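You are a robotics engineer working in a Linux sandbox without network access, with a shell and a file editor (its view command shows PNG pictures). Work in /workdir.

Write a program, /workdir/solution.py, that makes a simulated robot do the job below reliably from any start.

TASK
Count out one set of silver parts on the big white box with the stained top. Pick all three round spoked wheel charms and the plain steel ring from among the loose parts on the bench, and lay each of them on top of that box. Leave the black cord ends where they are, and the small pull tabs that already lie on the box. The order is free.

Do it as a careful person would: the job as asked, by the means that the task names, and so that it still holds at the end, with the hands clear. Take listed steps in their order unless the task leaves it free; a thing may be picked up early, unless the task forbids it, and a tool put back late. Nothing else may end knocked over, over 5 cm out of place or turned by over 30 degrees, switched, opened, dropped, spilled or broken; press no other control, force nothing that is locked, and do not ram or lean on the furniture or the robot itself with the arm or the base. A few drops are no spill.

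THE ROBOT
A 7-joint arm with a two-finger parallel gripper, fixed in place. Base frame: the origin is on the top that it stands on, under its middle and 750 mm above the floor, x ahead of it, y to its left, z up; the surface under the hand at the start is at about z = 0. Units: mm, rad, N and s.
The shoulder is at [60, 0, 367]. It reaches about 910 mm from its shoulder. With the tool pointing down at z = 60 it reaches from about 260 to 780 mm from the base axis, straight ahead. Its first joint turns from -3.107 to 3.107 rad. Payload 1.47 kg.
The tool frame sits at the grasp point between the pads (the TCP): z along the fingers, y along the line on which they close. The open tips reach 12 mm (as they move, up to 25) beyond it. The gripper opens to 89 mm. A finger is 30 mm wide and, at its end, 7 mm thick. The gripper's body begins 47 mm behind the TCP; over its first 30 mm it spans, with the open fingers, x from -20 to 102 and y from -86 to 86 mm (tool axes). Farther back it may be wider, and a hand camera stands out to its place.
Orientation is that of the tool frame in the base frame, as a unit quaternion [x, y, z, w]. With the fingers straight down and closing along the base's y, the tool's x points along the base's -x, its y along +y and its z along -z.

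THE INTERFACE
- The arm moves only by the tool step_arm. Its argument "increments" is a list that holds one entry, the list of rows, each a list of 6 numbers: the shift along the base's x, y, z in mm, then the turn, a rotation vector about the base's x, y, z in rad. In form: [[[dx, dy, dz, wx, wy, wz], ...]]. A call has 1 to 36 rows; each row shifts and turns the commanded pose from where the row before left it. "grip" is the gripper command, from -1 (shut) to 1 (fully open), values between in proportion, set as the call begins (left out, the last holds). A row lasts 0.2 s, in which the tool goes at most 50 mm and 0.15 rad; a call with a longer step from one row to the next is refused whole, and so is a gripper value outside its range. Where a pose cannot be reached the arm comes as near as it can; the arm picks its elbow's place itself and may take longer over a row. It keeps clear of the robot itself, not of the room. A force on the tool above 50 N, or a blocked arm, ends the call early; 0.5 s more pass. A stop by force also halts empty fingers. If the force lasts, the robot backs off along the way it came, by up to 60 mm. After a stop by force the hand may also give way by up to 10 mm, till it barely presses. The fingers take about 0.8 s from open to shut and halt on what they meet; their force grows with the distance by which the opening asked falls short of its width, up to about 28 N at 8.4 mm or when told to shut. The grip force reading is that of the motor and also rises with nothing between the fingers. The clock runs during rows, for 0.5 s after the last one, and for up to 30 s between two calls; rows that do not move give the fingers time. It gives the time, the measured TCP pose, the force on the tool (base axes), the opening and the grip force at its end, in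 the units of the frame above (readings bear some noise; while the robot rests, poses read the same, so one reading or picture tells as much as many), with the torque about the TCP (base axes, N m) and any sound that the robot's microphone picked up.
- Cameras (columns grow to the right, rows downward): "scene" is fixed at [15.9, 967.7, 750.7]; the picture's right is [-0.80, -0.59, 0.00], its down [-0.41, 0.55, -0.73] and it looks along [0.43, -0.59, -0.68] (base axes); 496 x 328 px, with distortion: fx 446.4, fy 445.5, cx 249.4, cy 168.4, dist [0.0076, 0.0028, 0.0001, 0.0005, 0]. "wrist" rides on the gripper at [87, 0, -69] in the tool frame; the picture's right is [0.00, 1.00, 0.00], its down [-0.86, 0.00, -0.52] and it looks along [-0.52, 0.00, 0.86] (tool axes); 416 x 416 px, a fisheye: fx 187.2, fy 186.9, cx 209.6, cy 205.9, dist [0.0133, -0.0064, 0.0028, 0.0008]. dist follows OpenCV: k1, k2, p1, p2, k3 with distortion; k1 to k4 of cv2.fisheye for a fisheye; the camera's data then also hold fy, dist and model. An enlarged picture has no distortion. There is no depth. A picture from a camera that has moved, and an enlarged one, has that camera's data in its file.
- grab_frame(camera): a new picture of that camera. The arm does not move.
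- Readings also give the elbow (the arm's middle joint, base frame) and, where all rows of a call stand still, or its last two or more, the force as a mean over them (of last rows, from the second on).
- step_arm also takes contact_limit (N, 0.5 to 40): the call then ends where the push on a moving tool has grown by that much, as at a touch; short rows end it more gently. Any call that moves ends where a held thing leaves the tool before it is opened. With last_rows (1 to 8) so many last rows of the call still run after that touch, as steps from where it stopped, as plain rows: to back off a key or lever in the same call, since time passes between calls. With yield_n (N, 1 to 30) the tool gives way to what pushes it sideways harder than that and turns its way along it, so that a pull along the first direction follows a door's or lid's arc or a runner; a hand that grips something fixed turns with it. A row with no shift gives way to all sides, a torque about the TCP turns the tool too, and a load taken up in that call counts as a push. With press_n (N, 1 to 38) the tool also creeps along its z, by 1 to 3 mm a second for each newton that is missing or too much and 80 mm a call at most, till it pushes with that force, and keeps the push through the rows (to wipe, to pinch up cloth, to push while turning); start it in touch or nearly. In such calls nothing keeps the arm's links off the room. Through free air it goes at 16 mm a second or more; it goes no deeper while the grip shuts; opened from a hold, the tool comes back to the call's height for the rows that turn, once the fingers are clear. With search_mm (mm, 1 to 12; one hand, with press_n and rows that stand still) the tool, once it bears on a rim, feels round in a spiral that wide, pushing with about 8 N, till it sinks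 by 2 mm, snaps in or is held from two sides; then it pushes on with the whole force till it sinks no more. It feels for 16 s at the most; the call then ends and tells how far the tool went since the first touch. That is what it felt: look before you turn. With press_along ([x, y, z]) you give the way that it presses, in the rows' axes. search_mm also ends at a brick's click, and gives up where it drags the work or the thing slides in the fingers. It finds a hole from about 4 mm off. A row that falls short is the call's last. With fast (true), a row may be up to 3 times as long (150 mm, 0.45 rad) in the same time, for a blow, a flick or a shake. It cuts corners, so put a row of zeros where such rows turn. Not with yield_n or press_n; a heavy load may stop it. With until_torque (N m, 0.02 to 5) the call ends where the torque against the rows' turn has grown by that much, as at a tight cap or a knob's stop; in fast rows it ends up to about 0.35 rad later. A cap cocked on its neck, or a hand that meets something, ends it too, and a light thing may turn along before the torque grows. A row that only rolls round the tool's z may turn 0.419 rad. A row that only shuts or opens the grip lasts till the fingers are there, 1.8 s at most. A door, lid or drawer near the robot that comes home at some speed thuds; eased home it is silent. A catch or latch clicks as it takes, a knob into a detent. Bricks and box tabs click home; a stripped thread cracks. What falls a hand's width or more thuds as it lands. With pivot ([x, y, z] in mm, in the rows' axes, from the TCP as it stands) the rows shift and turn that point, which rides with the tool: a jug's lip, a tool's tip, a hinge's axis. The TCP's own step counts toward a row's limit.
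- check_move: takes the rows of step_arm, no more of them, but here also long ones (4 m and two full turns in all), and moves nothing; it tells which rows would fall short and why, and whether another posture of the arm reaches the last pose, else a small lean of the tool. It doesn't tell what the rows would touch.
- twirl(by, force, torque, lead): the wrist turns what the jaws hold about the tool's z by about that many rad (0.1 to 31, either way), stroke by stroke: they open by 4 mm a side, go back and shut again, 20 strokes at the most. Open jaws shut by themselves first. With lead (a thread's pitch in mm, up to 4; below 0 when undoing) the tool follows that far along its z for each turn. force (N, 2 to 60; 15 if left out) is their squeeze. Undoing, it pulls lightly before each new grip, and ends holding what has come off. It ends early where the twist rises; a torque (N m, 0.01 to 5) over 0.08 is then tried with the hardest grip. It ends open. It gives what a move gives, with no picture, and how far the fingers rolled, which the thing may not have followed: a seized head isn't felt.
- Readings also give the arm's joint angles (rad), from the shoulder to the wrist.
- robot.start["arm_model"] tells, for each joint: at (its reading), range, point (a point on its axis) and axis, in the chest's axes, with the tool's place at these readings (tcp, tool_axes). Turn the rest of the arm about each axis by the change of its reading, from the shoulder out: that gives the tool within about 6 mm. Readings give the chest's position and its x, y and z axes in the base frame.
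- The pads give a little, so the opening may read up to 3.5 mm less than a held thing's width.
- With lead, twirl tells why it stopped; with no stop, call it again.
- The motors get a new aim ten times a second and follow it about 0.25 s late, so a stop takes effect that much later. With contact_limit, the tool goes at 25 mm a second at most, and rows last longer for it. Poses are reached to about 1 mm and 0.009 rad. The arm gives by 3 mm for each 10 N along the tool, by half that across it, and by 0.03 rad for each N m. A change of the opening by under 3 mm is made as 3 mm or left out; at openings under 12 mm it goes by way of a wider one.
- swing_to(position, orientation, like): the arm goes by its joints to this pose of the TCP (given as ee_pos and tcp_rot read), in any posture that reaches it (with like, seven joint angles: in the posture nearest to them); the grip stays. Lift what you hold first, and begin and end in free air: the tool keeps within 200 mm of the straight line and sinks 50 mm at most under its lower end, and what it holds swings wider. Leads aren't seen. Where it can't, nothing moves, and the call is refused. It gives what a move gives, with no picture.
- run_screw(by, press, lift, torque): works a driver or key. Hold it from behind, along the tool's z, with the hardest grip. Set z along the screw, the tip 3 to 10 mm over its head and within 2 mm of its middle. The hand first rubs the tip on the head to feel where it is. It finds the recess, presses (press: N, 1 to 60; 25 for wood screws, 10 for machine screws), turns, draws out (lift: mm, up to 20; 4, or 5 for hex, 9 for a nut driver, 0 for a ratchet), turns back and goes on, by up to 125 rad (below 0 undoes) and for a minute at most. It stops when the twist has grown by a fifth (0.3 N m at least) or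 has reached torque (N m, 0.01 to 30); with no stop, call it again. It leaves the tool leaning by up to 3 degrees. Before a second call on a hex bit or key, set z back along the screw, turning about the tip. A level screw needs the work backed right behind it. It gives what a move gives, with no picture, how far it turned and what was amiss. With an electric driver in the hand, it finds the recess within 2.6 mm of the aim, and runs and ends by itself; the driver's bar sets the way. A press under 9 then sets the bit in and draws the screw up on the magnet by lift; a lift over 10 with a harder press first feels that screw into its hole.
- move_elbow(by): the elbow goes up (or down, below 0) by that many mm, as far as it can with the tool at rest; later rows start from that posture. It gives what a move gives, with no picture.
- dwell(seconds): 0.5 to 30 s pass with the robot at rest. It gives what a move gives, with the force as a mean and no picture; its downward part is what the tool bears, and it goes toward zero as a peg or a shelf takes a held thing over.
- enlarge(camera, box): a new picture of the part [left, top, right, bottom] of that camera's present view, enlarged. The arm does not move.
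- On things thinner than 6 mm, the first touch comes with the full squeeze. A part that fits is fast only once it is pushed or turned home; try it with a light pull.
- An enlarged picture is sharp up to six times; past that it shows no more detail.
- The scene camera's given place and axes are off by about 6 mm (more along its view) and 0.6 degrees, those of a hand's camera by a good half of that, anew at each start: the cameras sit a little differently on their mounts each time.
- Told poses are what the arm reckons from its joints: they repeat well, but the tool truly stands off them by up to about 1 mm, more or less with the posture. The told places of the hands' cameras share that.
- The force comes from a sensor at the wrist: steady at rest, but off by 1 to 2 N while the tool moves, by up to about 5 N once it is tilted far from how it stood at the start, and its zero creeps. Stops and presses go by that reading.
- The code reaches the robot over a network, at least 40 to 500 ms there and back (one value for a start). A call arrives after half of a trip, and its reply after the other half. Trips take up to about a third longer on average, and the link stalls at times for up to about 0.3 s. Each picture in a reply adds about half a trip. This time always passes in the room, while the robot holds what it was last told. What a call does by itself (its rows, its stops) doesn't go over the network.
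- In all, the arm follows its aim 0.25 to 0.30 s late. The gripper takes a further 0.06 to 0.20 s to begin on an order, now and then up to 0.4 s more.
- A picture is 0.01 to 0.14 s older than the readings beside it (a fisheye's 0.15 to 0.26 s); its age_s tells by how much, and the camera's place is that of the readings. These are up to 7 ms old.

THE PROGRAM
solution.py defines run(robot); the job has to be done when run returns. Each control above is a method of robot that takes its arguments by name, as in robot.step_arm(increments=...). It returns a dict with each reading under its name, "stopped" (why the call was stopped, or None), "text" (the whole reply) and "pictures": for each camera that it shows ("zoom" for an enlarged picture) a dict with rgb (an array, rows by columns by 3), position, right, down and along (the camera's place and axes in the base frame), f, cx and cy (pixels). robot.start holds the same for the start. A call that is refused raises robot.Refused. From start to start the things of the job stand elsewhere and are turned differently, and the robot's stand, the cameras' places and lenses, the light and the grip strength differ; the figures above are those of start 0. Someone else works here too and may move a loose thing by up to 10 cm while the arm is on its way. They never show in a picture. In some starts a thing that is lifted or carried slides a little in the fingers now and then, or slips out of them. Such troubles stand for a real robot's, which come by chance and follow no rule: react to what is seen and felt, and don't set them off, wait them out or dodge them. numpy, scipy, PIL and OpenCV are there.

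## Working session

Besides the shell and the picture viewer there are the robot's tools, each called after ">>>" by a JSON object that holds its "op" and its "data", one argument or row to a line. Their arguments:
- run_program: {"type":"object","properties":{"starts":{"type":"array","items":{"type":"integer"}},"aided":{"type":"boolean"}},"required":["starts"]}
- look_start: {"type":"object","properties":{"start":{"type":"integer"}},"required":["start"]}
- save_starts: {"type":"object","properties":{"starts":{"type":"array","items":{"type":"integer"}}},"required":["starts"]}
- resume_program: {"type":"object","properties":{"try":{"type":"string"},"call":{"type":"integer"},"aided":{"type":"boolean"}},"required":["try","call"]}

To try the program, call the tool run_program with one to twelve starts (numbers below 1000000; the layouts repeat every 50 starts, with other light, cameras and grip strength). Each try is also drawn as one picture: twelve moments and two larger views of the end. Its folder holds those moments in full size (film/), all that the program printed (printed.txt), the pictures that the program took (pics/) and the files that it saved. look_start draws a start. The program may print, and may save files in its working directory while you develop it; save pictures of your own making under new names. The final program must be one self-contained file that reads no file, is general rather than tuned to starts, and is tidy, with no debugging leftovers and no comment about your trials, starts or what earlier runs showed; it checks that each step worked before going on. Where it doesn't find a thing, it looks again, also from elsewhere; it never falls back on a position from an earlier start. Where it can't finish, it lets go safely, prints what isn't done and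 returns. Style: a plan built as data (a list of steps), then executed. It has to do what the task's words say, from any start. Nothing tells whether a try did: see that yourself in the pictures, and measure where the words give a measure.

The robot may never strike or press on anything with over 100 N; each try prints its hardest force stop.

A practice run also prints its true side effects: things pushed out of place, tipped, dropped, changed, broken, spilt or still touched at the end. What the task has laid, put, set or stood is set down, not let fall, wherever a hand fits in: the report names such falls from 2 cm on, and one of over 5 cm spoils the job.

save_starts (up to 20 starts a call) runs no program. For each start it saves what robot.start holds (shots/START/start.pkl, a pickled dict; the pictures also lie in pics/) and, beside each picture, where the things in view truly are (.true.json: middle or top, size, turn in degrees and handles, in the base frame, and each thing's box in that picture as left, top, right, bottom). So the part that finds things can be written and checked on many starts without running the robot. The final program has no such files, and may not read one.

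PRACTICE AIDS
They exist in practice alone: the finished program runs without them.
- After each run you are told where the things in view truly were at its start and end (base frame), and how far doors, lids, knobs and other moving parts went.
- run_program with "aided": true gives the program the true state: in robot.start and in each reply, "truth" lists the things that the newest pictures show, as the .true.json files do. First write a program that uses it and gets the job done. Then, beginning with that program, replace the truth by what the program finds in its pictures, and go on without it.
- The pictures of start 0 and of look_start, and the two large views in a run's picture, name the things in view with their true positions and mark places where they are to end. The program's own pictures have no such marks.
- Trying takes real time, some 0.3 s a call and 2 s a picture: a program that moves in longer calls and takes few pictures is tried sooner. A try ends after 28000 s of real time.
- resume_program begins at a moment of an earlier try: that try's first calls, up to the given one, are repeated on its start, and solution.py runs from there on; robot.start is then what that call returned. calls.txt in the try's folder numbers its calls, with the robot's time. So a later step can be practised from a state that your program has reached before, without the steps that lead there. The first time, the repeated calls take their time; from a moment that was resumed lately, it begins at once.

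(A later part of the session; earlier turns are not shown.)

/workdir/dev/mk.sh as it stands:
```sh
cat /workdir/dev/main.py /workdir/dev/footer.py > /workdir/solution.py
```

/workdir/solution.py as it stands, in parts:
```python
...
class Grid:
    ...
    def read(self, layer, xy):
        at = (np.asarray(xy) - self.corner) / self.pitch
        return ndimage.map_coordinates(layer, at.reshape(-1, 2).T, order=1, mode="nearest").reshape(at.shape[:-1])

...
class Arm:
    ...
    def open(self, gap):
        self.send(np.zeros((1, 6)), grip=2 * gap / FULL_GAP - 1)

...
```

```bash
cd /workdir; sed -n 480,1000p dev/main.py
```

```text
        worth = ndimage.uniform_filter(left * np.exp(-length(xy - focus) / 200), int(190 / self.grid.pitch))
        worth *= (self.room(xy) > 30) & (outside_box(self.box, xy) > 50) & (ndimage.distance_transform_edt(~left) < 20)
        return xy[np.unravel_index(worth.argmax(), worth.shape)] if left.any() and worth.max() > 1e-5 else None

    def viewing_twist(self, xy, liked):
        """The twist of the hand, near the liked one, at which its camera does not look at xy across a wall."""
        twists = np.linspace(-2.6, 2.6, 15)
        cameras = xy + CAMERA_OFFSET * heading(azimuth(xy) + twists)
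        room = np.minimum(self.room(cameras), outside_box(self.box, cameras))
        return twists[(np.minimum(room, 40) - 8 * np.abs(twists - liked)).argmax()]

    def from_others(self, xy, level, part):
        """How far these points are from all small things on that level but the part."""
        discs = [(*thing.xy, RADIUS[thing.kind]) for thing in self.things if thing.level == level and thing is not part]
        discs = np.array(discs + [(*tab, 2) for tab in self.tabs[::3] if level == BOX_TOP]).reshape(-1, 3)
        return (length(xy[..., None, :] - discs[:, :2]) - discs[:, 2]).min(-1, initial=999)

    def clearance(self, poses, part, gap, load=0.0, care=WARY):
        """The room to spare around the hand in each pose; negative where it is too near something or out of reach."""
        skin = hand_skin(gap, load)
        points = poses[..., None, :3] + skin @ np.swapaxes(tool_axes(poses), -1, -2)
        xy, z = points[..., :2], points[..., 2]
        lowest = z + 1 - np.minimum(-0.3 * skin[:, 2], WARY.margin)  # only the fingertips may touch down
        spare = np.maximum(self.room(xy, z * care.overhang), z - CLUTTER_HEIGHT)
        spare = np.where(lowest < BOX_TOP, np.minimum(spare, outside_box(self.box, xy)), spare) - care.margin
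        for level, height in ((BENCH, LIFT + PART_HEIGHT), (BOX_TOP, PART_HEIGHT + 2)):
            low = (z > level - 2) & (z < level + height)
            spare[low] = np.minimum(spare[low], self.from_others(xy[low], level, part) - 2)
        wrist = wrist_place(poses)
        wrist_is_free = np.maximum(self.room(wrist[..., :2]), wrist[..., 2] - CLUTTER_HEIGHT) > WRIST_RADIUS
        return np.where(in_reach(poses) & wrist_is_free & (lowest.min(-1) > BENCH), spare.min(-1), -99)

    def way_down_clearance(self, poses, level, part, gap, care=WARY):
        """The least clearance on the way down along the fingers to each pose."""
        spare = np.full(len(poses), np.inf)
        for height in (0, 15, 35, 60, 90, 120, TRAVEL_HEIGHT):
            clear = spare > 0
            stage = backed(poses[clear], min(level + height, TRAVEL_HEIGHT))
            spare[clear] = np.minimum(spare[clear], self.clearance(stage, part, gap, care=care))
        return spare

    def plan_grasp(self, part, liked_yaw):
        """An upright pose in which the open fingers stand on the bench on both sides of the part, or None."""
        yaws = liked_yaw + np.radians(np.arange(-225, 226, 15))
        poses = np.array([resting(part.xy, BENCH, yaw) for yaw in yaws])
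        spare = self.way_down_clearance(poses, BENCH, part, 2 * RADIUS[part.kind] + GRASP_PLAY)
        merit = np.where(spare > 0, np.minimum(spare, 8) - 2.5 * np.abs(yaws - liked_yaw), -np.inf)
        return poses[merit.argmax()] if spare.max() > 0 else None

    def is_free_spot(self, xy, part):
        """Whether the part would lie on the box at these points well inside the border and apart from all else."""
        radius = RADIUS[part.kind]
        return (outside_box(self.box, xy) <= -radius - BOX_BORDER - 6) & (self.from_others(xy, BOX_TOP, part) > radius + 7)

    def plan_lay(self, part):
        """The pose in which to let go of the part on the box, leaning no more than the reach asks, or None."""
        spots = box_points(self.box, Grid((0, 0), 160, 5.0).xy / (BOX_SIZE / 2))
        stances = list(product(np.radians([-30, -15, 0, 15, 30]), np.radians(np.arange(0, 40, 3))))
        poses = np.reshape([resting(xy, BOX_TOP, azimuth(xy) + twist, lean)
                            for xy in spots[self.is_free_spot(spots, part)] for twist, lean in stances], (-1, 5))
        poses = poses[in_reach(poses)]
        cost = 400 * poses[:, 4] + 20 * np.abs(poses[:, 3] - azimuth(poses)) + 0.5 * length(poses[:, :2] - part.xy)
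        poses, gap = poses[cost.argsort()], 2 * RADIUS[part.kind] + RELEASE_PLAY
        for batch in np.array_split(poses, len(poses) // 200 + 1):
            batch = batch[self.way_down_clearance(batch, BOX_TOP, part, gap) > 1]
            if len(batch):
                return batch[0]
        return None

    def plan_carry(self, part, grasp, lay):
        """Waypoints that keep the part low over the bench, climb close by the box, and end just over its top."""
        start, end = shifted(grasp, up=LIFT), shifted(lay, up=LIFT)
        radius = RADIUS[part.kind]

        def is_clear(route):
            return self.clearance(sampled(route, 12, 0.12), part, 2 * radius, radius).min() > 0

        def risk(climb):
            """Grows with the way spent high over the bench, and with the clutter that a fallen part could roll to."""
            line = np.linspace(climb[1][:2], end[:2], 30)
            high_way = (outside_box(self.box, line) > 0).mean() * length(line[-1] - line[0])
            return 0.06 * high_way + 0.08 * max(160 - self.room(line[0]), 0) + 5 * (climb[1][4] - end[4])

        crests = [shifted(resting(end[:2] + reach * way, BOX_TOP, end[3], lean), up=LIFT) for reach in range(90, 211, 20)
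                  for way in around(30) for lean in np.linspace(end[4], max(end[4], 0.5), 3)]
        climbs = sorted(([shifted(crest, up=BENCH - BOX_TOP), crest, end] for crest in crests
                         if outside_box(self.box, crest[:2]) > radius + 25 and self.room(crest[:2]) > 40), key=risk)
        climbs = list(islice(filter(is_clear, climbs), 5))
        places = (start[:2] + end[:2]) / 2 + Grid((0, 0), 300, 50.0).xy.reshape(-1, 2)
        detours = [[np.array([*xy, *start[2:]])] for xy in places[self.room(places) > 40]]
        routes = sorted(([start, *detour, *climb] for detour in [[], *detours] for climb in climbs),
                        key=lambda route: len(sampled(route, 44, 0.13)))
        overhead = [start, backed(start, TRAVEL_HEIGHT), backed(end, TRAVEL_HEIGHT), end]
        return next(filter(is_clear, routes), overhead)

    def pressing_poses(self, part):
        """Poses in which the low corner of the shut, leaning fingers bears inside the part's rim, and how awkward each is."""
        outward = azimuth(part.xy)
        square_to_box = (self.box[2] - outward + np.arange(4) * np.pi / 2 + np.pi) % (2 * np.pi) - np.pi
        yaws = outward + np.r_[square_to_box, np.radians(np.arange(-156, 157, 12))]
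        leans = np.radians([15, 20, 25, 30, 36, 44, 52, 60])
        poses, awkward = [], []
        for yaw, lean, side, off_middle in product(yaws, leans, (1, -1), np.linspace(0, RADIUS[part.kind] - 7, 4)):
            xy = part.xy + side * (HALF_FINGER * np.cos(lean) - off_middle) * heading(yaw)
            pose = resting(xy, part.level + PART_HEIGHT, yaw, side * lean)
            failed = sum(length((pose - press) * [1, 1, 0, 30, 60]) < 6 for press in self.presses)
            poses.append(pose)
            awkward.append(12 * lean + 0.5 * off_middle + 4 * failed)
        return np.array(poses), np.array(awkward)

    def slide_shifts(self, part):
        """Straight shifts that take the part past all else to a better place, the best first."""
        shifts = (np.arange(20, 161, 20)[:, None, None] * around(24)).reshape(-1, 2)
        goals = part.xy + shifts
        tracks = np.linspace(part.xy, goals, 12)
        room = np.minimum(self.from_others(tracks, part.level, part), np.abs(outside_box(self.box, tracks)))
        fits = room[2:].min(0) >= np.minimum(room[0], RADIUS[part.kind] + 3)
        cost = 0.2 * length(shifts)
        if part.level == BOX_TOP:
            fits &= self.is_free_spot(goals, part)
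        else:
            cost += np.maximum([stretch(goals) - 670, 320 - stretch(goals), 70 - self.room(goals),
                                85 - outside_box(self.box, goals), 45 - self.from_others(goals, BENCH, part)], 0).sum(0)
        return shifts[fits][cost[fits].argsort()][:40]

    def plan_slide(self, part):
        """Where to press on the part with the shut fingers and the shift that brings it to a better place, or None."""
        poses, awkward = self.pressing_poses(part)
        poses = poses[(awkward - np.minimum(self.clearance(poses, part, 0.0, care=TIGHT), 12)).argsort()]
        for care in (TIGHT, BY_FEEL):
            best = poses[self.way_down_clearance(poses, part.level, part, 0.0, care) > 0][:150]
            for shift in self.slide_shifts(part):
                clear = self.way_down_clearance(shifted(best, shift), part.level, part, 0.0, care) > 0
                for share in (0.1, 0.3, 0.5, 0.75):
                    clear &= self.clearance(shifted(best, share * shift), part, 0.0, care=care) > 0
                if clear.any():
                    return best[clear][0], shift
        return None


# ---------------------------------------------------------------- the arm

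class Arm:
    def __init__(self, robot):
        self.robot, self.reading = robot, robot.start

    @property
    def rotation(self):
        return Rotation.from_quat(self.reading["tcp_rot"])

    @property
    def pose(self):
        axes = self.rotation.as_matrix()
        tips = self.reading["ee_pos"] + TIP * axes[:, 2]
        yaw = np.arctan2(axes[0, 1], -axes[1, 1])
        full_turns = round((azimuth(tips) - self.reading["joint angles"][6] - yaw) / (2 * np.pi))
        return np.array([*tips, yaw + 2 * np.pi * full_turns, np.arcsin(axes[2, 0])])

    def send(self, rows, **options):
        """Run the rows; returns why they were cut short, or None."""
        for first in range(0, len(rows), 36):
            self.reading = self.robot.step_arm(increments=[rows[first:first + 36].tolist()], **options)
            if self.reading["stopped"]:
                return self.reading["stopped"]
        return None

    def rows(self, poses, step):
        path = sampled([self.pose, *poses], step, 0.13)
        axes = tool_axes(path)
        axes[0] = self.rotation.as_matrix()
        turns = Rotation.from_matrix(axes[1:] @ axes[:-1].transpose(0, 2, 1)).as_rotvec()
        return np.hstack([np.diff(path[:, :3] - TIP * axes[..., 2], axis=0), turns])

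    def go(self, *poses, step=44, **options):
        for waypoints in (poses, poses[-1:]):
            stopped = self.send(self.rows(waypoints, step), **options)
            off = length((self.pose - poses[-1])[:3])
            if stopped or off > 15:
                break
            if off < 5:
                return
        raise Setback(stopped or "the hand did not get there")

    def creep(self, pose):
        """Go slowly, and stop at any touch."""
        self.go(pose, step=5, contact_limit=4)

    def rise(self):
        if self.pose[2] < TRAVEL_HEIGHT - 5:
            self.go(backed(self.pose, TRAVEL_HEIGHT))

    def travel(self, pose):
        """Go up, round the base, and down along the fingers to the pose."""
        self.rise()
        start, above = self.pose, backed(pose, TRAVEL_HEIGHT)
        arc = np.linspace(start, above, 5)
        arc[:, :2] = SHOULDER[:2] + (np.linspace(stretch(start), stretch(above), 5)[:, None]
                                     * heading(np.linspace(azimuth(start), azimuth(above), 5)))
        self.go(*arc[1:])
        if pose[2] < above[2]:
            self.creep(pose)

    def touch(self, pose, early=5.0):
        """Come down gently on what should be felt at the pose's height, or at most that much above it."""
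        way = (pose - self.pose)[:3]
        stopped = self.send(self.rows([shifted(pose, -7 * way[:2] / way[2], up=-7)], 3), contact_limit=3)
        if not stopped or "as was asked" not in stopped or not -5 < self.pose[2] - pose[2] < early:
            raise Setback("the fingers did not touch down at the expected height")

    def open(self, gap):
        self.send(np.zeros((1, 6)), grip=2 * gap / FULL_GAP - 1)

    def pinch(self):
        """Shut the fingers while they bear lightly on the bench, so that the pads get under a thin part's equator."""
        self.send(np.zeros((3, 6)), press_n=4)
        self.send(np.zeros((5, 6)), press_n=4, grip=-1)

    def drag(self, shift):
        count = int(length(shift) / 5) + 1
        rows = np.vstack([np.zeros((2, 6)), np.tile([*shift / count, 0, 0, 0, 0], (count, 1))])
        self.send(rows, press_n=3, press_along=[0, 0, -1])

    def holds(self, kind):
        return abs(self.reading["finger_gap"] - 2 * RADIUS[kind]) < 4

    def settle(self):
        self.reading = self.robot.dwell(seconds=0.5)

    def picture(self, camera):
        return self.robot.grab_frame(camera=camera)["pictures"][camera]

    def close_up(self, xy, level):
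        """An enlarged picture from the hand's camera that takes in these points."""
        start = self.robot.start
        back = Rotation.from_quat(start["tcp_rot"]) * self.rotation.inv()
        camera = View(start["pictures"]["wrist"])
        local = camera.local(back.apply(at_height(xy, level) - self.reading["ee_pos"]) + start["ee_pos"])
        flat = local[:, :2] / np.maximum(local[:, 2:], 1)
        low, high = flat.min(0).clip(-1.6, 1.2), flat.max(0).clip(-1.2, 1.6)
        window = at_height(np.array(list(product(*zip(low, high)))), 1.0)
        inner = np.sort(camera.pixels(window), axis=0)[1:3]
        return self.robot.enlarge(camera="wrist", box=inner.round().astype(int).ravel().tolist())["pictures"]["zoom"]


# ---------------------------------------------------------------- the job

class Job:
    def __init__(self, robot):
        self.arm, self.world = Arm(robot), World()
        self.world.bench_pictures.append(robot.start["pictures"]["wrist"])
        self.focus = None          # where the search for a missing part begins
        self.search_twist = 0.0
        self.box_sides = cycle([0.0, -0.3, 0.3])
        self.tried = []            # places at which the hand has gone for a part
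        self.way_back = None       # while a part is held: its kind and the pose it was taken in

    def look_from(self, pose):
        self.arm.travel(pose)
        self.arm.settle()

    def look_at_bench(self, centre, radius, height):
        self.look_from(viewpoint(centre, height, self.world.viewing_twist(centre, self.search_twist)))
        self.world.map_bench(self.arm.picture("wrist"))
        view = self.world.hand_view(self.arm.close_up(centre + (radius + 15) * around(16), BENCH))
        self.world.note_bench(view, centre, radius)

    def look_at_box(self, guess):
        """Measure the box and what lies on it from above; returns whether the box is there."""
        arm, world = self.arm, self.world
        side = next(self.box_sides)
        self.look_from(viewpoint(guess[:2] - 150 * heading(azimuth(guess) + side), BOX_VIEW_HEIGHT, side, lean=0.3))
        corners = np.array(list(product((-1, 1), repeat=2)))
        box = fit_box(world.hand_view(arm.close_up(box_points(guess, 1.15 * corners), BOX_TOP)), guess)
        if box is None:
            return False
        world.box = box
        halves = [box_points(box, corners * [0.6, 1.05] + [end, 0]) for end in (-0.5, 0.5)]
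        world.note_box_top([(world.hand_view(arm.close_up(half, BOX_TOP)), half.mean(0), 145) for half in halves])
        world.map_bench()
        return True

    def find_box(self):
        """Spot the box in the scene picture and confirm it from above, moving the arm aside if it is not seen."""
        for swing in (0.0, -0.6, 1.2):
            if swing:
                self.look_from(viewpoint(SHOULDER[:2] + 400 * heading(azimuth(self.arm.pose) + swing), SURVEY_HEIGHT))
            for view in (View(self.arm.picture("scene")), None):
                guess = spot_box(view or self.world.hand_view(self.arm.picture("wrist")))
                if guess is not None and self.look_at_box(guess):
                    return
        raise Setback("the box is not to be seen")

    def check_box(self, added=0):
        """See the box afresh, and from other sides too if fewer parts show on it than should."""
        expected = self.world.count_on_box() + added
        for _ in range(3):
            if not self.look_at_box(self.world.box):
                self.find_box()
            if self.world.count_on_box() >= expected:
                break

    def search(self):
        """Look over one more patch of bench; when none is left, begin again with the camera on the other side."""
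        world = self.world
        centre = world.next_patch(world.box[:2] if self.focus is None else self.focus)
        if centre is None:
            world.searched[:] = False
            self.search_twist = 2.0 if self.search_twist <= 0 else -2.0
            self.check_box()
        else:
            self.look_at_bench(centre, 145, SURVEY_HEIGHT)

    def search_anew(self, xy):
        self.focus = xy
        self.world.searched[:] = False

    def miss(self, part, reason):
        """Forget a part that has gone missing, and have the search for it begin where it was."""
        self.world.forget(part)
        self.search_anew(part.xy)
        return Setback(f"the {part.kind} {reason}")

    def calibrate(self):
        """Find how the hand's camera sits on its mount by looking at one part from several places."""
        world = self.world
        parts = [thing for thing in world.things if thing.kind in WANTED]
        if not parts:
            return self.search()
        part = min(parts, key=lambda part: abs(stretch(part.xy) - 500) - 300 * part.score)
        sightings, z = [], part.level + PART_HEIGHT / 2
        for twist, offset in CALIBRATION_STANCES:
            above = part.xy + turned(azimuth(part.xy) + twist) @ offset
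            self.look_from(viewpoint(above, TRAVEL_HEIGHT, twist))
            view = View(self.arm.close_up(part.xy + 60 * around(8), part.level))
            sightings += [(view.picture, view.local(at_height(seen.xy, z)), z)
                          for seen in find_parts(view, part.xy, 22, part.level) if seen.kind == part.kind][:1]
        if len(sightings) < len(CALIBRATION_STANCES) - 1:
            raise self.miss(part, "is no longer where it was")
        error, spread = fit_mount(sightings)
        if spread > 2.5:
            raise Setback("the sightings disagree")
        world.mount_error = error
        self.check_box()

    def tries_at(self, part):
        return sum(length(part.xy - xy) < 10 for xy in self.tried)

    def advance(self, kind):
        """Do the next thing that brings one more part of this kind onto the box."""
        world = self.world
        parts = [thing for thing in world.things
                 if thing.kind == kind and not world.is_laid(thing) and self.tries_at(thing) < 5]
        if not parts:
            return self.search()
        part = min(parts, key=lambda part: self.tries_at(part) + length(part.xy - world.box[:2]) / 2000 - part.score / 2)
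        self.tried.append(part.xy)
        if part.level == BOX_TOP:
            return self.slide(part)
        part = self.inspect(part)
        lay = world.plan_lay(part)
        if lay is None:
            self.check_box()
            raise Setback("no free place on the box was seen within reach")
        grasp = world.plan_grasp(part, lay[3])
        if grasp is None:
            return self.slide(part)
        self.transfer(part, grasp, lay)

    def inspect(self, part):
        """The part as it shows from close above, with its surroundings noted afresh."""
        world = self.world
        self.look_at_bench(part.xy, 105, TRAVEL_HEIGHT)
        for seen in world.things:
            if seen.kind == part.kind and seen.level == BENCH and length(seen.xy - part.xy) < 30:
                return seen
        raise self.miss(part, "is no longer where it was")

    def slide(self, part):
        """Draw the part to a better place with the shut fingertips, and see where it has got to."""
        arm, world = self.arm, self.world
        plan = world.plan_slide(part)
        if plan is None:
            raise Setback(f"the hand cannot get at a {part.kind}")
        press, shift = plan
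        world.presses.append(press)
        arm.open(0.0)
        arm.travel(backed(press, press[2] + 7))
        arm.touch(press)
        arm.drag(shift)
        arm.go(shifted(arm.pose, up=8))
        arm.rise()
        arm.open(FULL_GAP)
        self.search_anew(part.xy)
        if part.level == BOX_TOP:
            self.check_box()
        else:
            self.look_at_bench(part.xy + shift / 2, 120, TRAVEL_HEIGHT)

    def transfer(self, part, grasp, lay):
        """Pick the part up, carry it over and set it down, then see what lies on the box."""
        arm, world = self.arm, self.world
        route = world.plan_carry(part, grasp, lay)
        arm.open(2 * RADIUS[part.kind] + GRASP_PLAY)
        self.look_from(shifted(grasp, up=NEAR))
        view = world.hand_view(arm.close_up(part.xy + 35 * around(8), BENCH), mask_hand=False)
        seen = [seen for seen in find_parts(view, part.xy, 8, BENCH) if seen.kind == part.kind]
        if not seen:
            raise self.miss(part, "is not between the fingers")
        grasp = shifted(grasp, (seen[0].xy - part.xy) / 2)
        arm.creep(shifted(grasp, up=12))
        arm.touch(grasp)
        arm.pinch()
        if not arm.holds(part.kind):
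            arm.open(2 * RADIUS[part.kind] + GRASP_PLAY)
            raise self.miss(part, "was not caught by the fingers")
        world.forget(part)
        self.way_back = part.kind, grasp
        arm.go(*route)
        self.set_down(part.kind, lay)
        self.search_anew(lay[:2])
        self.check_box(added=1)

    def set_down(self, kind, pose):
        self.arm.touch(pose, early=RADIUS[kind])  # a part that has turned in the fingers touches sooner
        self.arm.open(2 * RADIUS[kind] + RELEASE_PLAY)
        self.way_back = None
        self.arm.go(backed(self.arm.pose, pose[2] + NEAR), step=10)
        self.arm.rise()
        self.arm.open(FULL_GAP)

    def recover(self):
        """Put a part that is still held back where it was taken, and get the empty hand clear."""
        arm = self.arm
        arm.settle()
        was_carrying = self.way_back is not None
        if was_carrying:
            kind, grasp = self.way_back
            self.search_anew(grasp[:2] if arm.holds(kind) else arm.pose[:2])
            if arm.holds(kind):
                arm.travel(shifted(grasp, up=NEAR))
                self.set_down(kind, grasp)
            self.way_back = None
        arm.rise()
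        arm.open(FULL_GAP)
        if was_carrying:
            self.check_box()

    def withdraw(self):
        self.arm.travel(viewpoint(SHOULDER[:2] + 380 * heading(azimuth(self.arm.pose)), SURVEY_HEIGHT))

    def is_clear(self):
        return self.arm.pose[2] > TRAVEL_HEIGHT and stretch(self.arm.pose) < 400


def make_plan(job):
    world = job.world

    def laying(name, kind, count):
        return Step(name, partial(job.advance, kind), partial(world.has_laid, kind, count), 24)

    return [
        Step("find the stained box", job.find_box, lambda: world.box is not None, 2, vital=True),
        Step("find the parts", job.search, world.has_found_all, 8),
        Step("calibrate the hand's camera", job.calibrate, lambda: world.mount_error is not None, 4),
        *(laying(f"lay {kind} {n + 1} of {count} on the box", kind, n + 1)
          for kind, count in WANTED.items() for n in range(count)),
        *(laying(f"count {count} {kind} on the box", kind, count) for kind, count in WANTED.items()),
        Step("take the hand away", job.withdraw, job.is_clear, 2),
    ]


def execute(step, job, errors):
    """Act until the step's check passes or its tries are used up; returns whether it is done."""
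    for _ in range(step.tries):
        if step.done():
            break
        for act in (step.act, job.recover, job.recover):
            try:
                act()
                break
            except errors as setback:
                print(f"{step.name}: {setback}")
    return step.done()


def run(robot):
    job = Job(robot)
    for step in make_plan(job):
        if not execute(step, job, (Setback, robot.Refused)):
            print("Not done:", step.name)
            if step.vital:
                break
    for kind, count in WANTED.items():
        laid = sum(job.world.has_laid(kind, n + 1) for n in range(count))
        print(f"{kind}: {laid} of {count} on the box" + ("" if laid == count else " - the job is not done"))
```

```bash
cd /workdir; sh dev/mk.sh; python -c "import ast;ast.parse(open('solution.py').read())"; ls runs | tail -5
```

```text
019_start3
019_start5
019_start6
019_start7
019_start9
```

>>> {"op": "run_program", "data": {
  "starts": [3,9,11,13,14,16,17,18],
  "aided": true
}}

```text
start 3: the program ran to its end; ended at 407 s after 190 calls; force stops 0; side effects: none; picture: runs/020_start3/film.png
truly, at the start (base frame, mm): wheel charm middle [339.0, 480.0, 2.0], turned 46.0 degrees; white counting box top top [671.0, 651.0, 90.0], turned -93.0 degrees; wheel charm middle [366.0, 639.0, 2.0], turned 74.0 degrees; wheel charm middle [431.0, 249.0, 2.0], turned -27.0 degrees; steel ring middle [450.0, 382.0, 2.0], turned -78.0 degrees; cord end middle [270.0, 400.0, 5.0], turned -50.0 degrees; cord end middle [380.0, 530.0, 5.0], turned -90.0 degrees
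truly, at the end (base frame, mm): wheel charm middle [587.0, 603.0, 92.0], turned 48.0 degrees; white counting box top top [671.0, 651.0, 90.0], turned -93.0 degrees; wheel charm middle [592.0, 668.0, 92.0], turned 74.0 degrees; wheel charm middle [641.0, 569.0, 92.0], turned -106.0 degrees; steel ring middle [580.0, 566.0, 92.0], turned 134.0 degrees; cord end middle [270.0, 400.0, 5.0], turned -50.0 degrees; long zip puller middle [560.0, 341.0, 17.0], turned 2.0 degrees; cord end middle [569.0, 287.0, 9.0], turned 36.0 degrees; cord end middle [575.0, 261.0, 9.0], turned -50.0 degrees; cord end middle [570.0, 317.0, 9.0], turned -89.0 degrees; cord end middle [574.0, 303.0, 9.0], turned 24.0 degrees; zip pull tab middle [585.0, 266.0, 14.0], turned 9.0 degrees; cord end middle [579.0, 279.0, 9.0], turned 44.0 degrees; zip pull tab middle [582.0, 317.0, 15.0], turned -137.0 degrees; zip pull tab middle [556.0, 382.0, 11.0], turned -162.0 degrees; cord end middle [566.0, 354.0, 9.0], turned -4.0 degrees
[75] lay steel ring 1 of 1 on the box: the hand did not get there
[190] steel ring: 1 of 1 on the box
[190] wheel charm: 3 of 3 on the box
calls 190 clock 406.4 slides 3

start 9: the program ran to its end; ended at 309 s after 146 calls; force stops 0; side effects: none; picture: runs/020_start9/film.png
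truly, at the start (base frame, mm): wheel charm middle [445.0, 545.0, 2.0], turned -92.0 degrees; white counting box top top [671.0, 651.0, 90.0], turned -93.0 degrees; wheel charm middle [394.0, 241.0, 2.0], turned -80.0 degrees; wheel charm middle [418.0, 318.0, 2.0], turned -133.0 degrees; steel ring middle [329.0, 286.0, 2.0], turned 88.0 degrees; cord end middle [270.0, 400.0, 5.0], turned -50.0 degrees; cord end middle [380.0, 530.0, 5.0], turned -90.0 degrees; long zip puller middle [560.0, 341.0, 17.0], turned 2.0 degrees; zip pull tab middle [582.0, 317.0, 15.0], turned -137.0 degrees; teardrop zip puller middle [581.0, 374.0, 14.0], turned -148.0 degrees
truly, at the end (base frame, mm): wheel charm middle [589.0, 616.0, 92.0], turned -155.0 degrees; white counting box top top [671.0, 651.0, 90.0], turned -93.0 degrees; wheel charm middle [619.0, 564.0, 92.0], turned -79.0 degrees; wheel charm middle [596.0, 657.0, 92.0], turned -147.0 degrees; steel ring middle [583.0, 581.0, 92.0], turned 86.0 degrees; cord end middle [270.0, 400.0, 5.0], turned -50.0 degrees; long zip puller middle [560.0, 341.0, 17.0], turned 2.0 degrees; cord end middle [569.0, 287.0, 9.0], turned 36.0 degrees; cord end middle [550.0, 363.0, 9.0], turned 72.0 degrees; cord end middle [575.0, 261.0, 9.0], turned -50.0 degrees; cord end middle [570.0, 317.0, 9.0], turned -89.0 degrees; cord end middle [574.0, 303.0, 9.0], turned 24.0 degrees; zip pull tab middle [585.0, 266.0, 14.0], turned 9.0 degrees; cord end middle [579.0, 279.0, 9.0], turned 44.0 degrees; zip pull tab middle [582.0, 317.0, 15.0], turned -137.0 degrees; cord end middle [545.0, 393.0, 9.0], turned 77.0 degrees
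[146] steel ring: 1 of 1 on the box
[146] wheel charm: 3 of 3 on the box
calls 146 clock 309.1 slides 0

start 11: the program ran to its end; ended at 284 s after 157 calls; force stops 0; side effects: none; picture: runs/020_start11/film.png
truly, at the start (base frame, mm): wheel charm middle [361.0, 264.0, 2.0], turned 151.0 degrees; white counting box top top [671.0, 652.0, 90.0], turned -93.0 degrees; wheel charm middle [343.0, 330.0, 2.0], turned 127.0 degrees; wheel charm middle [441.0, 501.0, 2.0], turned -30.0 degrees; steel ring middle [314.0, 424.0, 2.0], turned 158.0 degrees; small glue bottle middle [590.0, 113.0, 9.0], turned -109.0 degrees; zip pull tab middle [609.0, 276.0, 16.0], turned -115.0 degrees; long zip puller middle [560.0, 342.0, 17.0], turned 2.0 degrees; blue tissue pack middle [714.0, 120.0, 23.0]; zip pull tab middle [593.0, 331.0, 16.0], turned 10.0 degrees; zip pull tab middle [643.0, 283.0, 15.0], turned 39.0 degrees; teardrop zip puller middle [611.0, 314.0, 12.0], turned 80.0 degrees; zip pull tab middle [630.0, 312.0, 10.0], turned -1.0 degrees; zip pull tab middle [574.0, 365.0, 16.0], turned -25.0 degrees; long zip puller middle [604.0, 348.0, 18.0], turned 25.0 degrees
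truly, at the end (base frame, mm): wheel charm middle [638.0, 570.0, 92.0], turned 147.0 degrees; white counting box top top [671.0, 652.0, 90.0], turned -93.0 degrees; wheel charm middle [651.0, 608.0, 92.0], turned 124.0 degrees; wheel charm middle [590.0, 616.0, 92.0], turned -20.0 degrees; steel ring middle [585.0, 581.0, 92.0], turned 156.0 degrees; cord end middle [270.0, 400.0, 5.0], turned -50.0 degrees; long zip puller middle [560.0, 342.0, 17.0], turned 2.0 degrees; cord end middle [569.0, 287.0, 9.0], turned 36.0 degrees; cord end middle [575.0, 261.0, 9.0], turned -50.0 degrees; cord end middle [570.0, 317.0, 9.0], turned -89.0 degrees; cord end middle [574.0, 303.0, 9.0], turned 24.0 degrees; zip pull tab middle [585.0, 266.0, 14.0], turned 9.0 degrees; cord end middle [579.0, 280.0, 9.0], turned 44.0 degrees; zip pull tab middle [582.0, 317.0, 15.0], turned -137.0 degrees; zip pull tab middle [556.0, 382.0, 11.0], turned -162.0 degrees; cord end middle [566.0, 354.0, 9.0], turned -4.0 degrees
[7] find the parts: the hand did not get there
[157] steel ring: 1 of 1 on the box
[157] wheel charm: 3 of 3 on the box
calls 157 clock 283.6 slides 0

start 13: the program ran to its end; ended at 489 s after 475 calls; force stops 0; side effects: none; picture: runs/020_start13/film.png
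truly, at the start (base frame, mm): wheel charm middle [372.0, 443.0, 2.0], turned -37.0 degrees; white counting box top top [723.0, 340.0, 90.0], turned -138.0 degrees; wheel charm middle [377.0, 387.0, 2.0], turned 3.0 degrees; wheel charm middle [438.0, 516.0, 2.0], turned 117.0 degrees; steel ring middle [312.0, 240.0, 2.0], turned -136.0 degrees; blue tissue pack middle [378.0, -67.0, 23.0]; zip pull tab middle [484.0, 49.0, 14.0], turned -150.0 degrees; zip pull tab middle [465.0, 63.0, 14.0], turned -175.0 degrees; open parts carton middle [526.0, 135.0, 72.0], turned -135.0 degrees; zip pull tab middle [507.0, 52.0, 14.0], turned 52.0 degrees; zip pull tab middle [549.0, -4.0, 16.0], turned 169.0 degrees; zip pull tab middle [543.0, 37.0, 18.0], turned -86.0 degrees; zip pull tab middle [494.0, 71.0, 14.0], turned 139.0 degrees; zip pull tab middle [443.0, 99.0, 15.0], turned -6.0 degrees; zip pull tab middle [457.0, 97.0, 14.0], turned -50.0 degrees; zip pull tab middle [502.0, 93.0, 15.0], turned -24.0 degrees
truly, at the end (base frame, mm): wheel charm middle [372.0, 443.0, 2.0], turned -37.0 degrees; white counting box top top [723.0, 340.0, 90.0], turned -138.0 degrees; wheel charm middle [377.0, 387.0, 2.0], turned 3.0 degrees; wheel charm middle [438.0, 516.0, 2.0], turned 117.0 degrees; steel ring middle [312.0, 240.0, 2.0], turned -136.0 degrees; zip pull tab middle [414.0, 199.0, 14.0], turned 19.0 degrees; long zip puller middle [425.0, 199.0, 17.0], turned -43.0 degrees; cord end middle [384.0, 179.0, 9.0], turned -16.0 degrees; cord end middle [397.0, 186.0, 9.0], turned -34.0 degrees; cord end middle [430.0, 235.0, 9.0], turned 39.0 degrees; cord end middle [434.0, 221.0, 9.0], turned 27.0 degrees; cord end middle [385.0, 166.0, 9.0], turned 7.0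 degrees; zip pull tab middle [452.0, 206.0, 16.0], turned -70.0 degrees; zip pull tab middle [451.0, 230.0, 11.0], turned 153.0 degrees; zip pull tab middle [423.0, 166.0, 15.0], turned 178.0 degrees; cord end middle [452.0, 246.0, 9.0], turned 32.0 degrees
 count 1 steel ring on the box: the hand did not get there
[373] count 1 steel ring on the box: the hand did not get there
[376] count 1 steel ring on the box: the hand did not get there
[379] count 1 steel ring on the box: the hand did not get there
[382] count 1 steel ring on the box: the hand did not get there
[385] count 1 steel ring on the box: the hand did not get there
[388] count 1 steel ring on the box: the hand did not get there
[391] count 1 steel ring on the box: the hand did not get there
[394] count 1 steel ring on the box: the hand did not get there
[397] count 1 steel ring on the box: the hand did not get there
[400] count 1 steel ring on the box: the hand did not get there
[402] Not done: count 1 steel ring on the box
[403] count 3 wheel charm on the box: the hand did not get there
[406] count 3 wheel charm on the box: the hand did not get there
[409] count 3 wheel charm on the box: the hand did not get there
[412] count 3 wheel charm on the box: the hand did not get there
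[415] count 3 wheel charm on the box: the hand did not get there
[418] count 3 wheel charm on the box: the hand did not get there
[421] count 3 wheel charm on the box: the hand did not get there
[424] count 3 wheel charm on the box: the hand did not get there
[427] count 3 wheel charm on the box: the hand did not get there
[430] count 3 wheel charm on the box: the hand did not get there
[433] count 3 wheel charm on the box: the hand did not get there
[436] count 3 wheel charm on the box: the hand did not get there
[439] count 3 wheel charm on the box: the hand did not get there
[442] count 3 wheel charm on the box: the hand did not get there
[445] count 3 wheel charm on the box: the hand did not get there
[448] count 3 wheel charm on the box: the hand did not get there
[451] count 3 wheel charm on the box: the hand did not get there
[454] count 3 wheel charm on the box: the hand did not get there
[457] count 3 wheel charm on the box: the hand did not get there
[460] count 3 wheel charm on the box: the hand did not get there
[463] count 3 wheel charm on the box: the hand did not get there
[466] count 3 wheel charm on the box: the hand did not get there
[469] count 3 wheel charm on the box: the hand did not get there
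[472] count 3 wheel charm on the box: the hand did not get there
[474] Not done: count 3 wheel charm on the box
[475] steel ring: 0 of 1 on the box - the job is not done
[475] wheel charm: 0 of 3 on the box - the job is not done
calls 475 clock 489.0 slides 0

start 14: the program ran to its end; ended at 239 s after 130 calls; force stops 0; side effects: none; picture: runs/020_start14/film.png
truly, at the start (base frame, mm): wheel charm middle [372.0, 498.0, 2.0], turned 39.0 degrees; white counting box top top [723.0, 340.0, 90.0], turned -138.0 degrees; wheel charm middle [517.0, 537.0, 2.0], turned 167.0 degrees; wheel charm middle [462.0, 406.0, 2.0], turned 155.0 degrees; steel ring middle [381.0, 411.0, 2.0], turned 96.0 degrees; long zip puller middle [425.0, 199.0, 17.0], turned -43.0 degrees; zip pull tab middle [452.0, 206.0, 16.0], turned -70.0 degrees; zip pull tab middle [451.0, 230.0, 11.0], turned 153.0 degrees; cord end middle [430.0, 235.0, 9.0], turned 39.0 degrees; zip pull tab middle [414.0, 199.0, 14.0], turned 19.0 degrees; cord end middle [452.0, 246.0, 9.0], turned 32.0 degrees; cord end middle [434.0, 221.0, 9.0], turned 27.0 degrees; teardrop zip puller middle [463.0, 207.0, 14.0], turned 167.0 degrees; cord end middle [464.0, 262.0, 9.0], turned -20.0 degrees; zip pull tab middle [488.0, 222.0, 16.0], turned 125.0 degrees; cord end middle [438.0, 204.0, 9.0], turned -49.0 degrees
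truly, at the end (base frame, mm): wheel charm middle [696.0, 319.0, 92.0], turned 39.0 degrees; white counting box top top [723.0, 340.0, 90.0], turned -138.0 degrees; wheel charm middle [650.0, 384.0, 92.0], turned 168.0 degrees; wheel charm middle [612.0, 351.0, 92.0], turned 80.0 degrees; steel ring middle [582.0, 332.0, 92.0], turned 96.0 degrees; open parts carton middle [526.0, 135.0, 72.0], turned -135.0 degrees; zip pull tab middle [414.0, 118.0, 16.0], turned -160.0 degrees; zip pull tab middle [423.0, 166.0, 15.0], turned 178.0 degrees; zip pull tab middle [441.0, 168.0, 16.0], turned -35.0 degrees; zip pull tab middle [426.0, 118.0, 15.0], turned 119.0 degrees; zip pull tab middle [389.0, 128.0, 14.0], turned -36.0 degrees; long zip puller middle [425.0, 199.0, 17.0], turned -43.0 degrees; long zip puller middle [461.0, 173.0, 18.0], turned -20.0 degrees; zip pull tab middle [441.0, 155.0, 13.0], turned -17.0 degrees; teardrop zip puller middle [442.0, 144.0, 12.0], turned 35.0 degrees; zip pull tab middle [414.0, 199.0, 14.0], turned 19.0 degrees
truly, parts that move: tape reel turns from 0 (shut) to 360 (open) degrees: -0 at the start, -0 to -0 on the way, -0 at the end
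[130] steel ring: 1 of 1 on the box
[130] wheel charm: 3 of 3 on the box
calls 130 clock 239.3 slides 0

start 16: the program ran to its end; ended at 920 s after 408 calls; force stops 7, the hardest at 82 N; side effects: stray cord end was pushed out of place; wheel charm was let fall 3 cm into its place; picture: runs/020_start16/film.png
truly, at the start (base frame, mm): wheel charm middle [297.0, 236.0, 2.0], turned -78.0 degrees; white counting box top top [723.0, 340.0, 90.0], turned -138.0 degrees; wheel charm middle [429.0, 405.0, 2.0], turned 48.0 degrees; wheel charm middle [404.0, 519.0, 2.0], turned 94.0 degrees; steel ring middle [441.0, 563.0, 2.0], turned 119.0 degrees; open parts carton middle [526.0, 134.0, 72.0], turned -135.0 degrees; zip pull tab middle [489.0, 147.0, 16.0], turned -13.0 degrees; teardrop zip puller middle [514.0, 159.0, 14.0], turned -57.0 degrees; zip pull tab middle [504.0, 104.0, 15.0], turned -12.0 degrees; zip pull tab middle [525.0, 110.0, 14.0], turned 176.0 degrees; zip pull tab middle [488.0, 134.0, 14.0], turned -81.0 degrees; zip pull tab middle [502.0, 93.0, 15.0], turned -24.0 degrees; zip pull tab middle [468.0, 145.0, 15.0], turned -78.0 degrees; zip pull tab middle [568.0, 133.0, 16.0], turned -24.0 degrees; long zip puller middle [461.0, 173.0, 18.0], turned -20.0 degrees; cord end middle [519.0, 135.0, 9.0], turned -111.0 degrees
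truly, at the end (base frame, mm): wheel charm middle [380.0, 451.0, 16.0], turned -1.0 degrees; white counting box top top [723.0, 340.0, 90.0], turned -138.0 degrees; wheel charm middle [618.0, 356.0, 92.0], turned -5.0 degrees; wheel charm middle [654.0, 384.0, 92.0], turned 94.0 degrees; steel ring middle [587.0, 337.0, 92.0], turned -2.0 degrees; blue tissue pack middle [378.0, -67.0, 23.0]; black handbag middle [332.0, -554.0, 55.0]; small glue bottle middle [285.0, 16.0, 9.0], turned -154.0 degrees; cord end middle [531.0, -36.0, 9.0], turned -26.0 degrees; cord end middle [546.0, -35.0, 9.0], turned -64.0 degrees; cord end middle [561.0, -50.0, 9.0], turned 39.0 degrees; cord end middle [530.0, -19.0, 9.0], turned 5.0 degrees; cord end middle [501.0, 3.0, 9.0], turned -131.0 degrees; cord end middle [472.0, 24.0, 9.0], turned -18.0 degrees; cord end middle [518.0, -1.0, 9.0], turned -121.0 degrees; cord end middle [487.0, 17.0, 9.0], turned -95.0 degrees
[39] Not done: find the parts
[76] lay steel ring 1 of 1 on the box: stopped in row 11: the held thing left the tool; the commanded pose is now the measured one
[222] lay wheel charm 3 of 3 on the box: stopped in row 18: the held thing left the tool; the commanded pose is now the measured one
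[246] lay wheel charm 3 of 3 on the box: the wheel charm is no longer where it was
[317] Not done: lay wheel charm 3 of 3 on the box
[387] count 3 wheel charm on the box: stopped in row 2: the force on the tool passed its limit at 53 N (the readings are from after the stop); the commanded pose is now the measured one
[390] count 3 wheel charm on the box: stopped in row 2: the force on the tool passed its limit at 82 N (the readings are from after the stop); the commanded pose is now the measured one
[393] count 3 wheel charm on the box: stopped in row 2: the force on the tool passed its limit at 50 N (the readings are from after the stop); the commanded pose is now the measured one
[396] count 3 wheel charm on the box: stopped in row 2: the force on the tool passed its limit at 67 N (the readings are from after the stop); the commanded pose is now the measured one
[399] count 3 wheel charm on the box: stopped in row 2: the force on the tool passed its limit at 50 N (the readings are from after the stop); the commanded pose is now the measured one
[402] count 3 wheel charm on the box: stopped in row 2: the force on the tool passed its limit at 50 N (the readings are from after the stop); the commanded pose is now the measured one
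[405] count 3 wheel charm on the box: stopped in row 2: the force on the tool passed its limit at 53 N (the readings are from after the stop); the commanded pose is now the measured one
[407] Not done: count 3 wheel charm on the box
[408] steel ring: 1 of 1 on the box
[408] wheel charm: 2 of 3 on the box - the job is not done
calls 408 clock 919.8 slides 3

start 17: the program ran to its end; ended at 365 s after 210 calls; force stops 0; side effects: none; picture: runs/020_start17/film.png
truly, at the start (base frame, mm): wheel charm middle [414.0, 314.0, 2.0], turned 117.0 degrees; white counting box top top [671.0, 651.0, 90.0], turned -93.0 degrees; wheel charm middle [398.0, 425.0, 2.0], turned -166.0 degrees; wheel charm middle [319.0, 336.0, 2.0], turned 24.0 degrees; steel ring middle [353.0, 233.0, 2.0], turned 14.0 degrees; small glue bottle middle [590.0, 113.0, 9.0], turned -109.0 degrees; zip pull tab middle [585.0, 266.0, 14.0], turned 9.0 degrees; cord end middle [593.0, 250.0, 9.0], turned 12.0 degrees; cord end middle [614.0, 255.0, 9.0], turned 20.0 degrees; zip pull tab middle [609.0, 276.0, 16.0], turned -115.0 degrees; cord end middle [599.0, 281.0, 9.0], turned -36.0 degrees; zip pull tab middle [618.0, 285.0, 15.0], turned 164.0 degrees; cord end middle [603.0, 291.0, 9.0], turned -37.0 degrees; zip pull tab middle [582.0, 317.0, 15.0], turned -137.0 degrees; cord end middle [637.0, 261.0, 9.0], turned -66.0 degrees; blue tissue pack middle [714.0, 120.0, 23.0]
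truly, at the end (base frame, mm): wheel charm middle [611.0, 567.0, 92.0], turned 45.0 degrees; white counting box top top [671.0, 651.0, 90.0], turned -93.0 degrees; wheel charm middle [600.0, 608.0, 92.0], turned -165.0 degrees; wheel charm middle [590.0, 659.0, 92.0], turned 16.0 degrees; steel ring middle [581.0, 583.0, 92.0], turned -164.0 degrees; cord end middle [270.0, 400.0, 5.0], turned -50.0 degrees; cord end middle [380.0, 530.0, 5.0], turned -90.0 degrees; long zip puller middle [560.0, 341.0, 17.0], turned 2.0 degrees; zip pull tab middle [574.0, 365.0, 16.0], turned -25.0 degrees; zip pull tab middle [582.0, 317.0, 15.0], turned -137.0 degrees; zip pull tab middle [585.0, 266.0, 14.0], turned 9.0 degrees; teardrop zip puller middle [581.0, 374.0, 14.0], turned -148.0 degrees; cord end middle [567.0, 400.0, 9.0], turned 15.0 degrees; zip pull tab middle [593.0, 331.0, 16.0], turned 10.0 degrees; cord end middle [589.0, 315.0, 9.0], turned -49.0 degrees; zip pull tab middle [583.0, 360.0, 10.0], turned 29.0 degrees
[7] find the parts: the hand did not get there
[10] find the parts: the hand did not get there
[36] Not done: find the parts
[77] lay steel ring 1 of 1 on the box: stopped in row 8: the held thing left the tool; the commanded pose is now the measured one
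[103] lay steel ring 1 of 1 on the box: stopped in row 16: the held thing left the tool; the commanded pose is now the measured one
[177] lay wheel charm 2 of 3 on the box: stopped in row 13: the held thing left the tool; the commanded pose is now the measured one
[210] steel ring: 1 of 1 on the box
[210] wheel charm: 3 of 3 on the box
calls 210 clock 365.1 slides 0

start 18: the program ran to its end; ended at 429 s after 217 calls; force stops 0; side effects: none; picture: runs/020_start18/film.png
truly, at the start (base frame, mm): wheel charm middle [362.0, 225.0, 2.0], turned 5.0 degrees; white counting box top top [671.0, 651.0, 90.0], turned -93.0 degrees; wheel charm middle [392.0, 465.0, 2.0], turned -41.0 degrees; wheel charm middle [348.0, 316.0, 2.0], turned -100.0 degrees; steel ring middle [383.0, 291.0, 2.0], turned 13.0 degrees; zip pull tab middle [585.0, 266.0, 14.0], turned 9.0 degrees; long zip puller middle [560.0, 341.0, 17.0], turned 2.0 degrees; zip pull tab middle [582.0, 317.0, 15.0], turned -137.0 degrees; zip pull tab middle [609.0, 276.0, 16.0], turned -115.0 degrees; zip pull tab middle [593.0, 331.0, 16.0], turned 10.0 degrees; zip pull tab middle [602.0, 322.0, 13.0], turned 28.0 degrees; zip pull tab middle [574.0, 365.0, 16.0], turned -25.0 degrees; long zip puller middle [604.0, 348.0, 18.0], turned 25.0 degrees; teardrop zip puller middle [581.0, 374.0, 14.0], turned -148.0 degrees; zip pull tab middle [628.0, 334.0, 15.0], turned -33.0 degrees; long zip puller middle [608.0, 363.0, 14.0], turned -62.0 degrees
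truly, at the end (base frame, mm): wheel charm middle [592.0, 617.0, 92.0], turned 13.0 degrees; white counting box top top [671.0, 651.0, 90.0], turned -93.0 degrees; wheel charm middle [615.0, 564.0, 92.0], turned -39.0 degrees; wheel charm middle [650.0, 599.0, 92.0], turned -96.0 degrees; steel ring middle [582.0, 582.0, 92.0], turned -36.0 degrees; cord end middle [270.0, 400.0, 5.0], turned -50.0 degrees; cord end middle [380.0, 530.0, 5.0], turned -90.0 degrees; long zip puller middle [560.0, 341.0, 17.0], turned 2.0 degrees; zip pull tab middle [574.0, 365.0, 16.0], turned -25.0 degrees; zip pull tab middle [582.0, 317.0, 15.0], turned -137.0 degrees; zip pull tab middle [585.0, 266.0, 14.0], turned 9.0 degrees; teardrop zip puller middle [581.0, 374.0, 14.0], turned -148.0 degrees; cord end middle [567.0, 400.0, 9.0], turned 15.0 degrees; zip pull tab middle [593.0, 331.0, 16.0], turned 10.0 degrees; cord end middle [589.0, 315.0, 9.0], turned -49.0 degrees; zip pull tab middle [583.0, 360.0, 10.0], turned 29.0 degrees
[67] lay steel ring 1 of 1 on the box: stopped in row 8: the held thing left the tool; the commanded pose is now the measured one
[152] lay wheel charm 2 of 3 on the box: stopped in row 4: the held thing left the tool; the commanded pose is now the measured one
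[217] steel ring: 1 of 1 on the box
[217] wheel charm: 3 of 3 on the box
calls 217 clock 429.3 slides 0
```

```bash
cd /workdir; head -40 runs/020_start13/log.txt | cut -c1-260; head -30 runs/020_start13/calls.txt | cut -c1-260; ls runs/020_start13
```

```text
[6 t=9.4] box [725.15 338.76   0.73] [ 2.15 -1.24]  tabs 442
[7 t=14.1] PRINT find the parts: the hand did not get there
[10 t=17.1] PRINT find the parts: the hand did not get there
[13 t=20.1] PRINT find the parts: the hand did not get there
[16 t=23.2] PRINT find the parts: the hand did not get there
[19 t=26.2] PRINT find the parts: the hand did not get there
[22 t=29.2] PRINT find the parts: the hand did not get there
[25 t=32.3] PRINT find the parts: the hand did not get there
[28 t=35.3] PRINT find the parts: the hand did not get there
[30 t=37.4] PRINT Not done: find the parts
[31 t=38.3] PRINT calibrate the hand's camera: the hand did not get there
[34 t=41.3] PRINT calibrate the hand's camera: the hand did not get there
[37 t=44.4] PRINT calibrate the hand's camera: the hand did not get there
[40 t=47.4] PRINT calibrate the hand's camera: the hand did not get there
[42 t=49.5] PRINT Not done: calibrate the hand's camera
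[43 t=50.4] PRINT lay steel ring 1 of 1 on the box: the hand did not get there
[46 t=53.4] PRINT lay steel ring 1 of 1 on the box: the hand did not get there
[49 t=56.5] PRINT lay steel ring 1 of 1 on the box: the hand did not get there
[52 t=59.5] PRINT lay steel ring 1 of 1 on the box: the hand did not get there
[55 t=62.5] PRINT lay steel ring 1 of 1 on the box: the hand did not get there
[58 t=65.5] PRINT lay steel ring 1 of 1 on the box: the hand did not get there
[61 t=68.6] PRINT lay steel ring 1 of 1 on the box: the hand did not get there
[64 t=71.6] PRINT lay steel ring 1 of 1 on the box: the hand did not get there
[67 t=74.7] PRINT lay steel ring 1 of 1 on the box: the hand did not get there
[70 t=77.7] PRINT lay steel ring 1 of 1 on the box: the hand did not get there
[73 t=80.7] PRINT lay steel ring 1 of 1 on the box: the hand did not get there
[76 t=83.8] PRINT lay steel ring 1 of 1 on the box: the hand did not get there
[79 t=86.8] PRINT lay steel ring 1 of 1 on the box: the hand did not get there
[82 t=89.8] PRINT lay steel ring 1 of 1 on the box: the hand did not get there
[85 t=92.9] PRINT lay steel ring 1 of 1 on the box: the hand did not get there
[88 t=95.9] PRINT lay steel ring 1 of 1 on the box: the hand did not get there
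[91 t=98.9] PRINT lay steel ring 1 of 1 on the box: the hand did not get there
[94 t=102.0] PRINT lay steel ring 1 of 1 on the box: the hand did not get there
[97 t=105.0] PRINT lay steel ring 1 of 1 on the box: the hand did not get there
[100 t=108.1] PRINT lay steel ring 1 of 1 on the box: the hand did not get there
[103 t=111.1] PRINT lay steel ring 1 of 1 on the box: the hand did not get there
[106 t=114.2] PRINT lay steel ring 1 of 1 on the box: the hand did not get there
[109 t=117.2] PRINT lay steel ring 1 of 1 on the box: the hand did not get there
[112 t=120.2] PRINT lay steel ring 1 of 1 on the box: the hand did not get there
[114 t=122.3] PRINT Not done: lay steel ring 1 of 1 on the box
1 0.1 s grab_frame
2 8.2 s step_arm
3 9.4 s dwell
4 9.6 s enlarge
5 10.1 s enlarge
6 10.3 s enlarge
7 14.1 s step_arm
8 15.2 s dwell
9 16.1 s step_arm
10 17.1 s step_arm
11 18.3 s dwell
12 19.2 s step_arm
13 20.1 s step_arm
14 21.3 s dwell
15 22.2 s step_arm
16 23.2 s step_arm
17 24.4 s dwell
18 25.2 s step_arm
19 26.2 s step_arm
20 27.4 s dwell
21 28.3 s step_arm
22 29.2 s step_arm
23 30.4 s dwell
24 31.3 s step_arm
25 32.3 s step_arm
26 33.4 s dwell
27 34.3 s step_arm
28 35.3 s step_arm
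29 36.5 s dwell
30 37.4 s step_arm
calls.txt
film
film.png
log.txt
pics
printed.txt
solution.py
```

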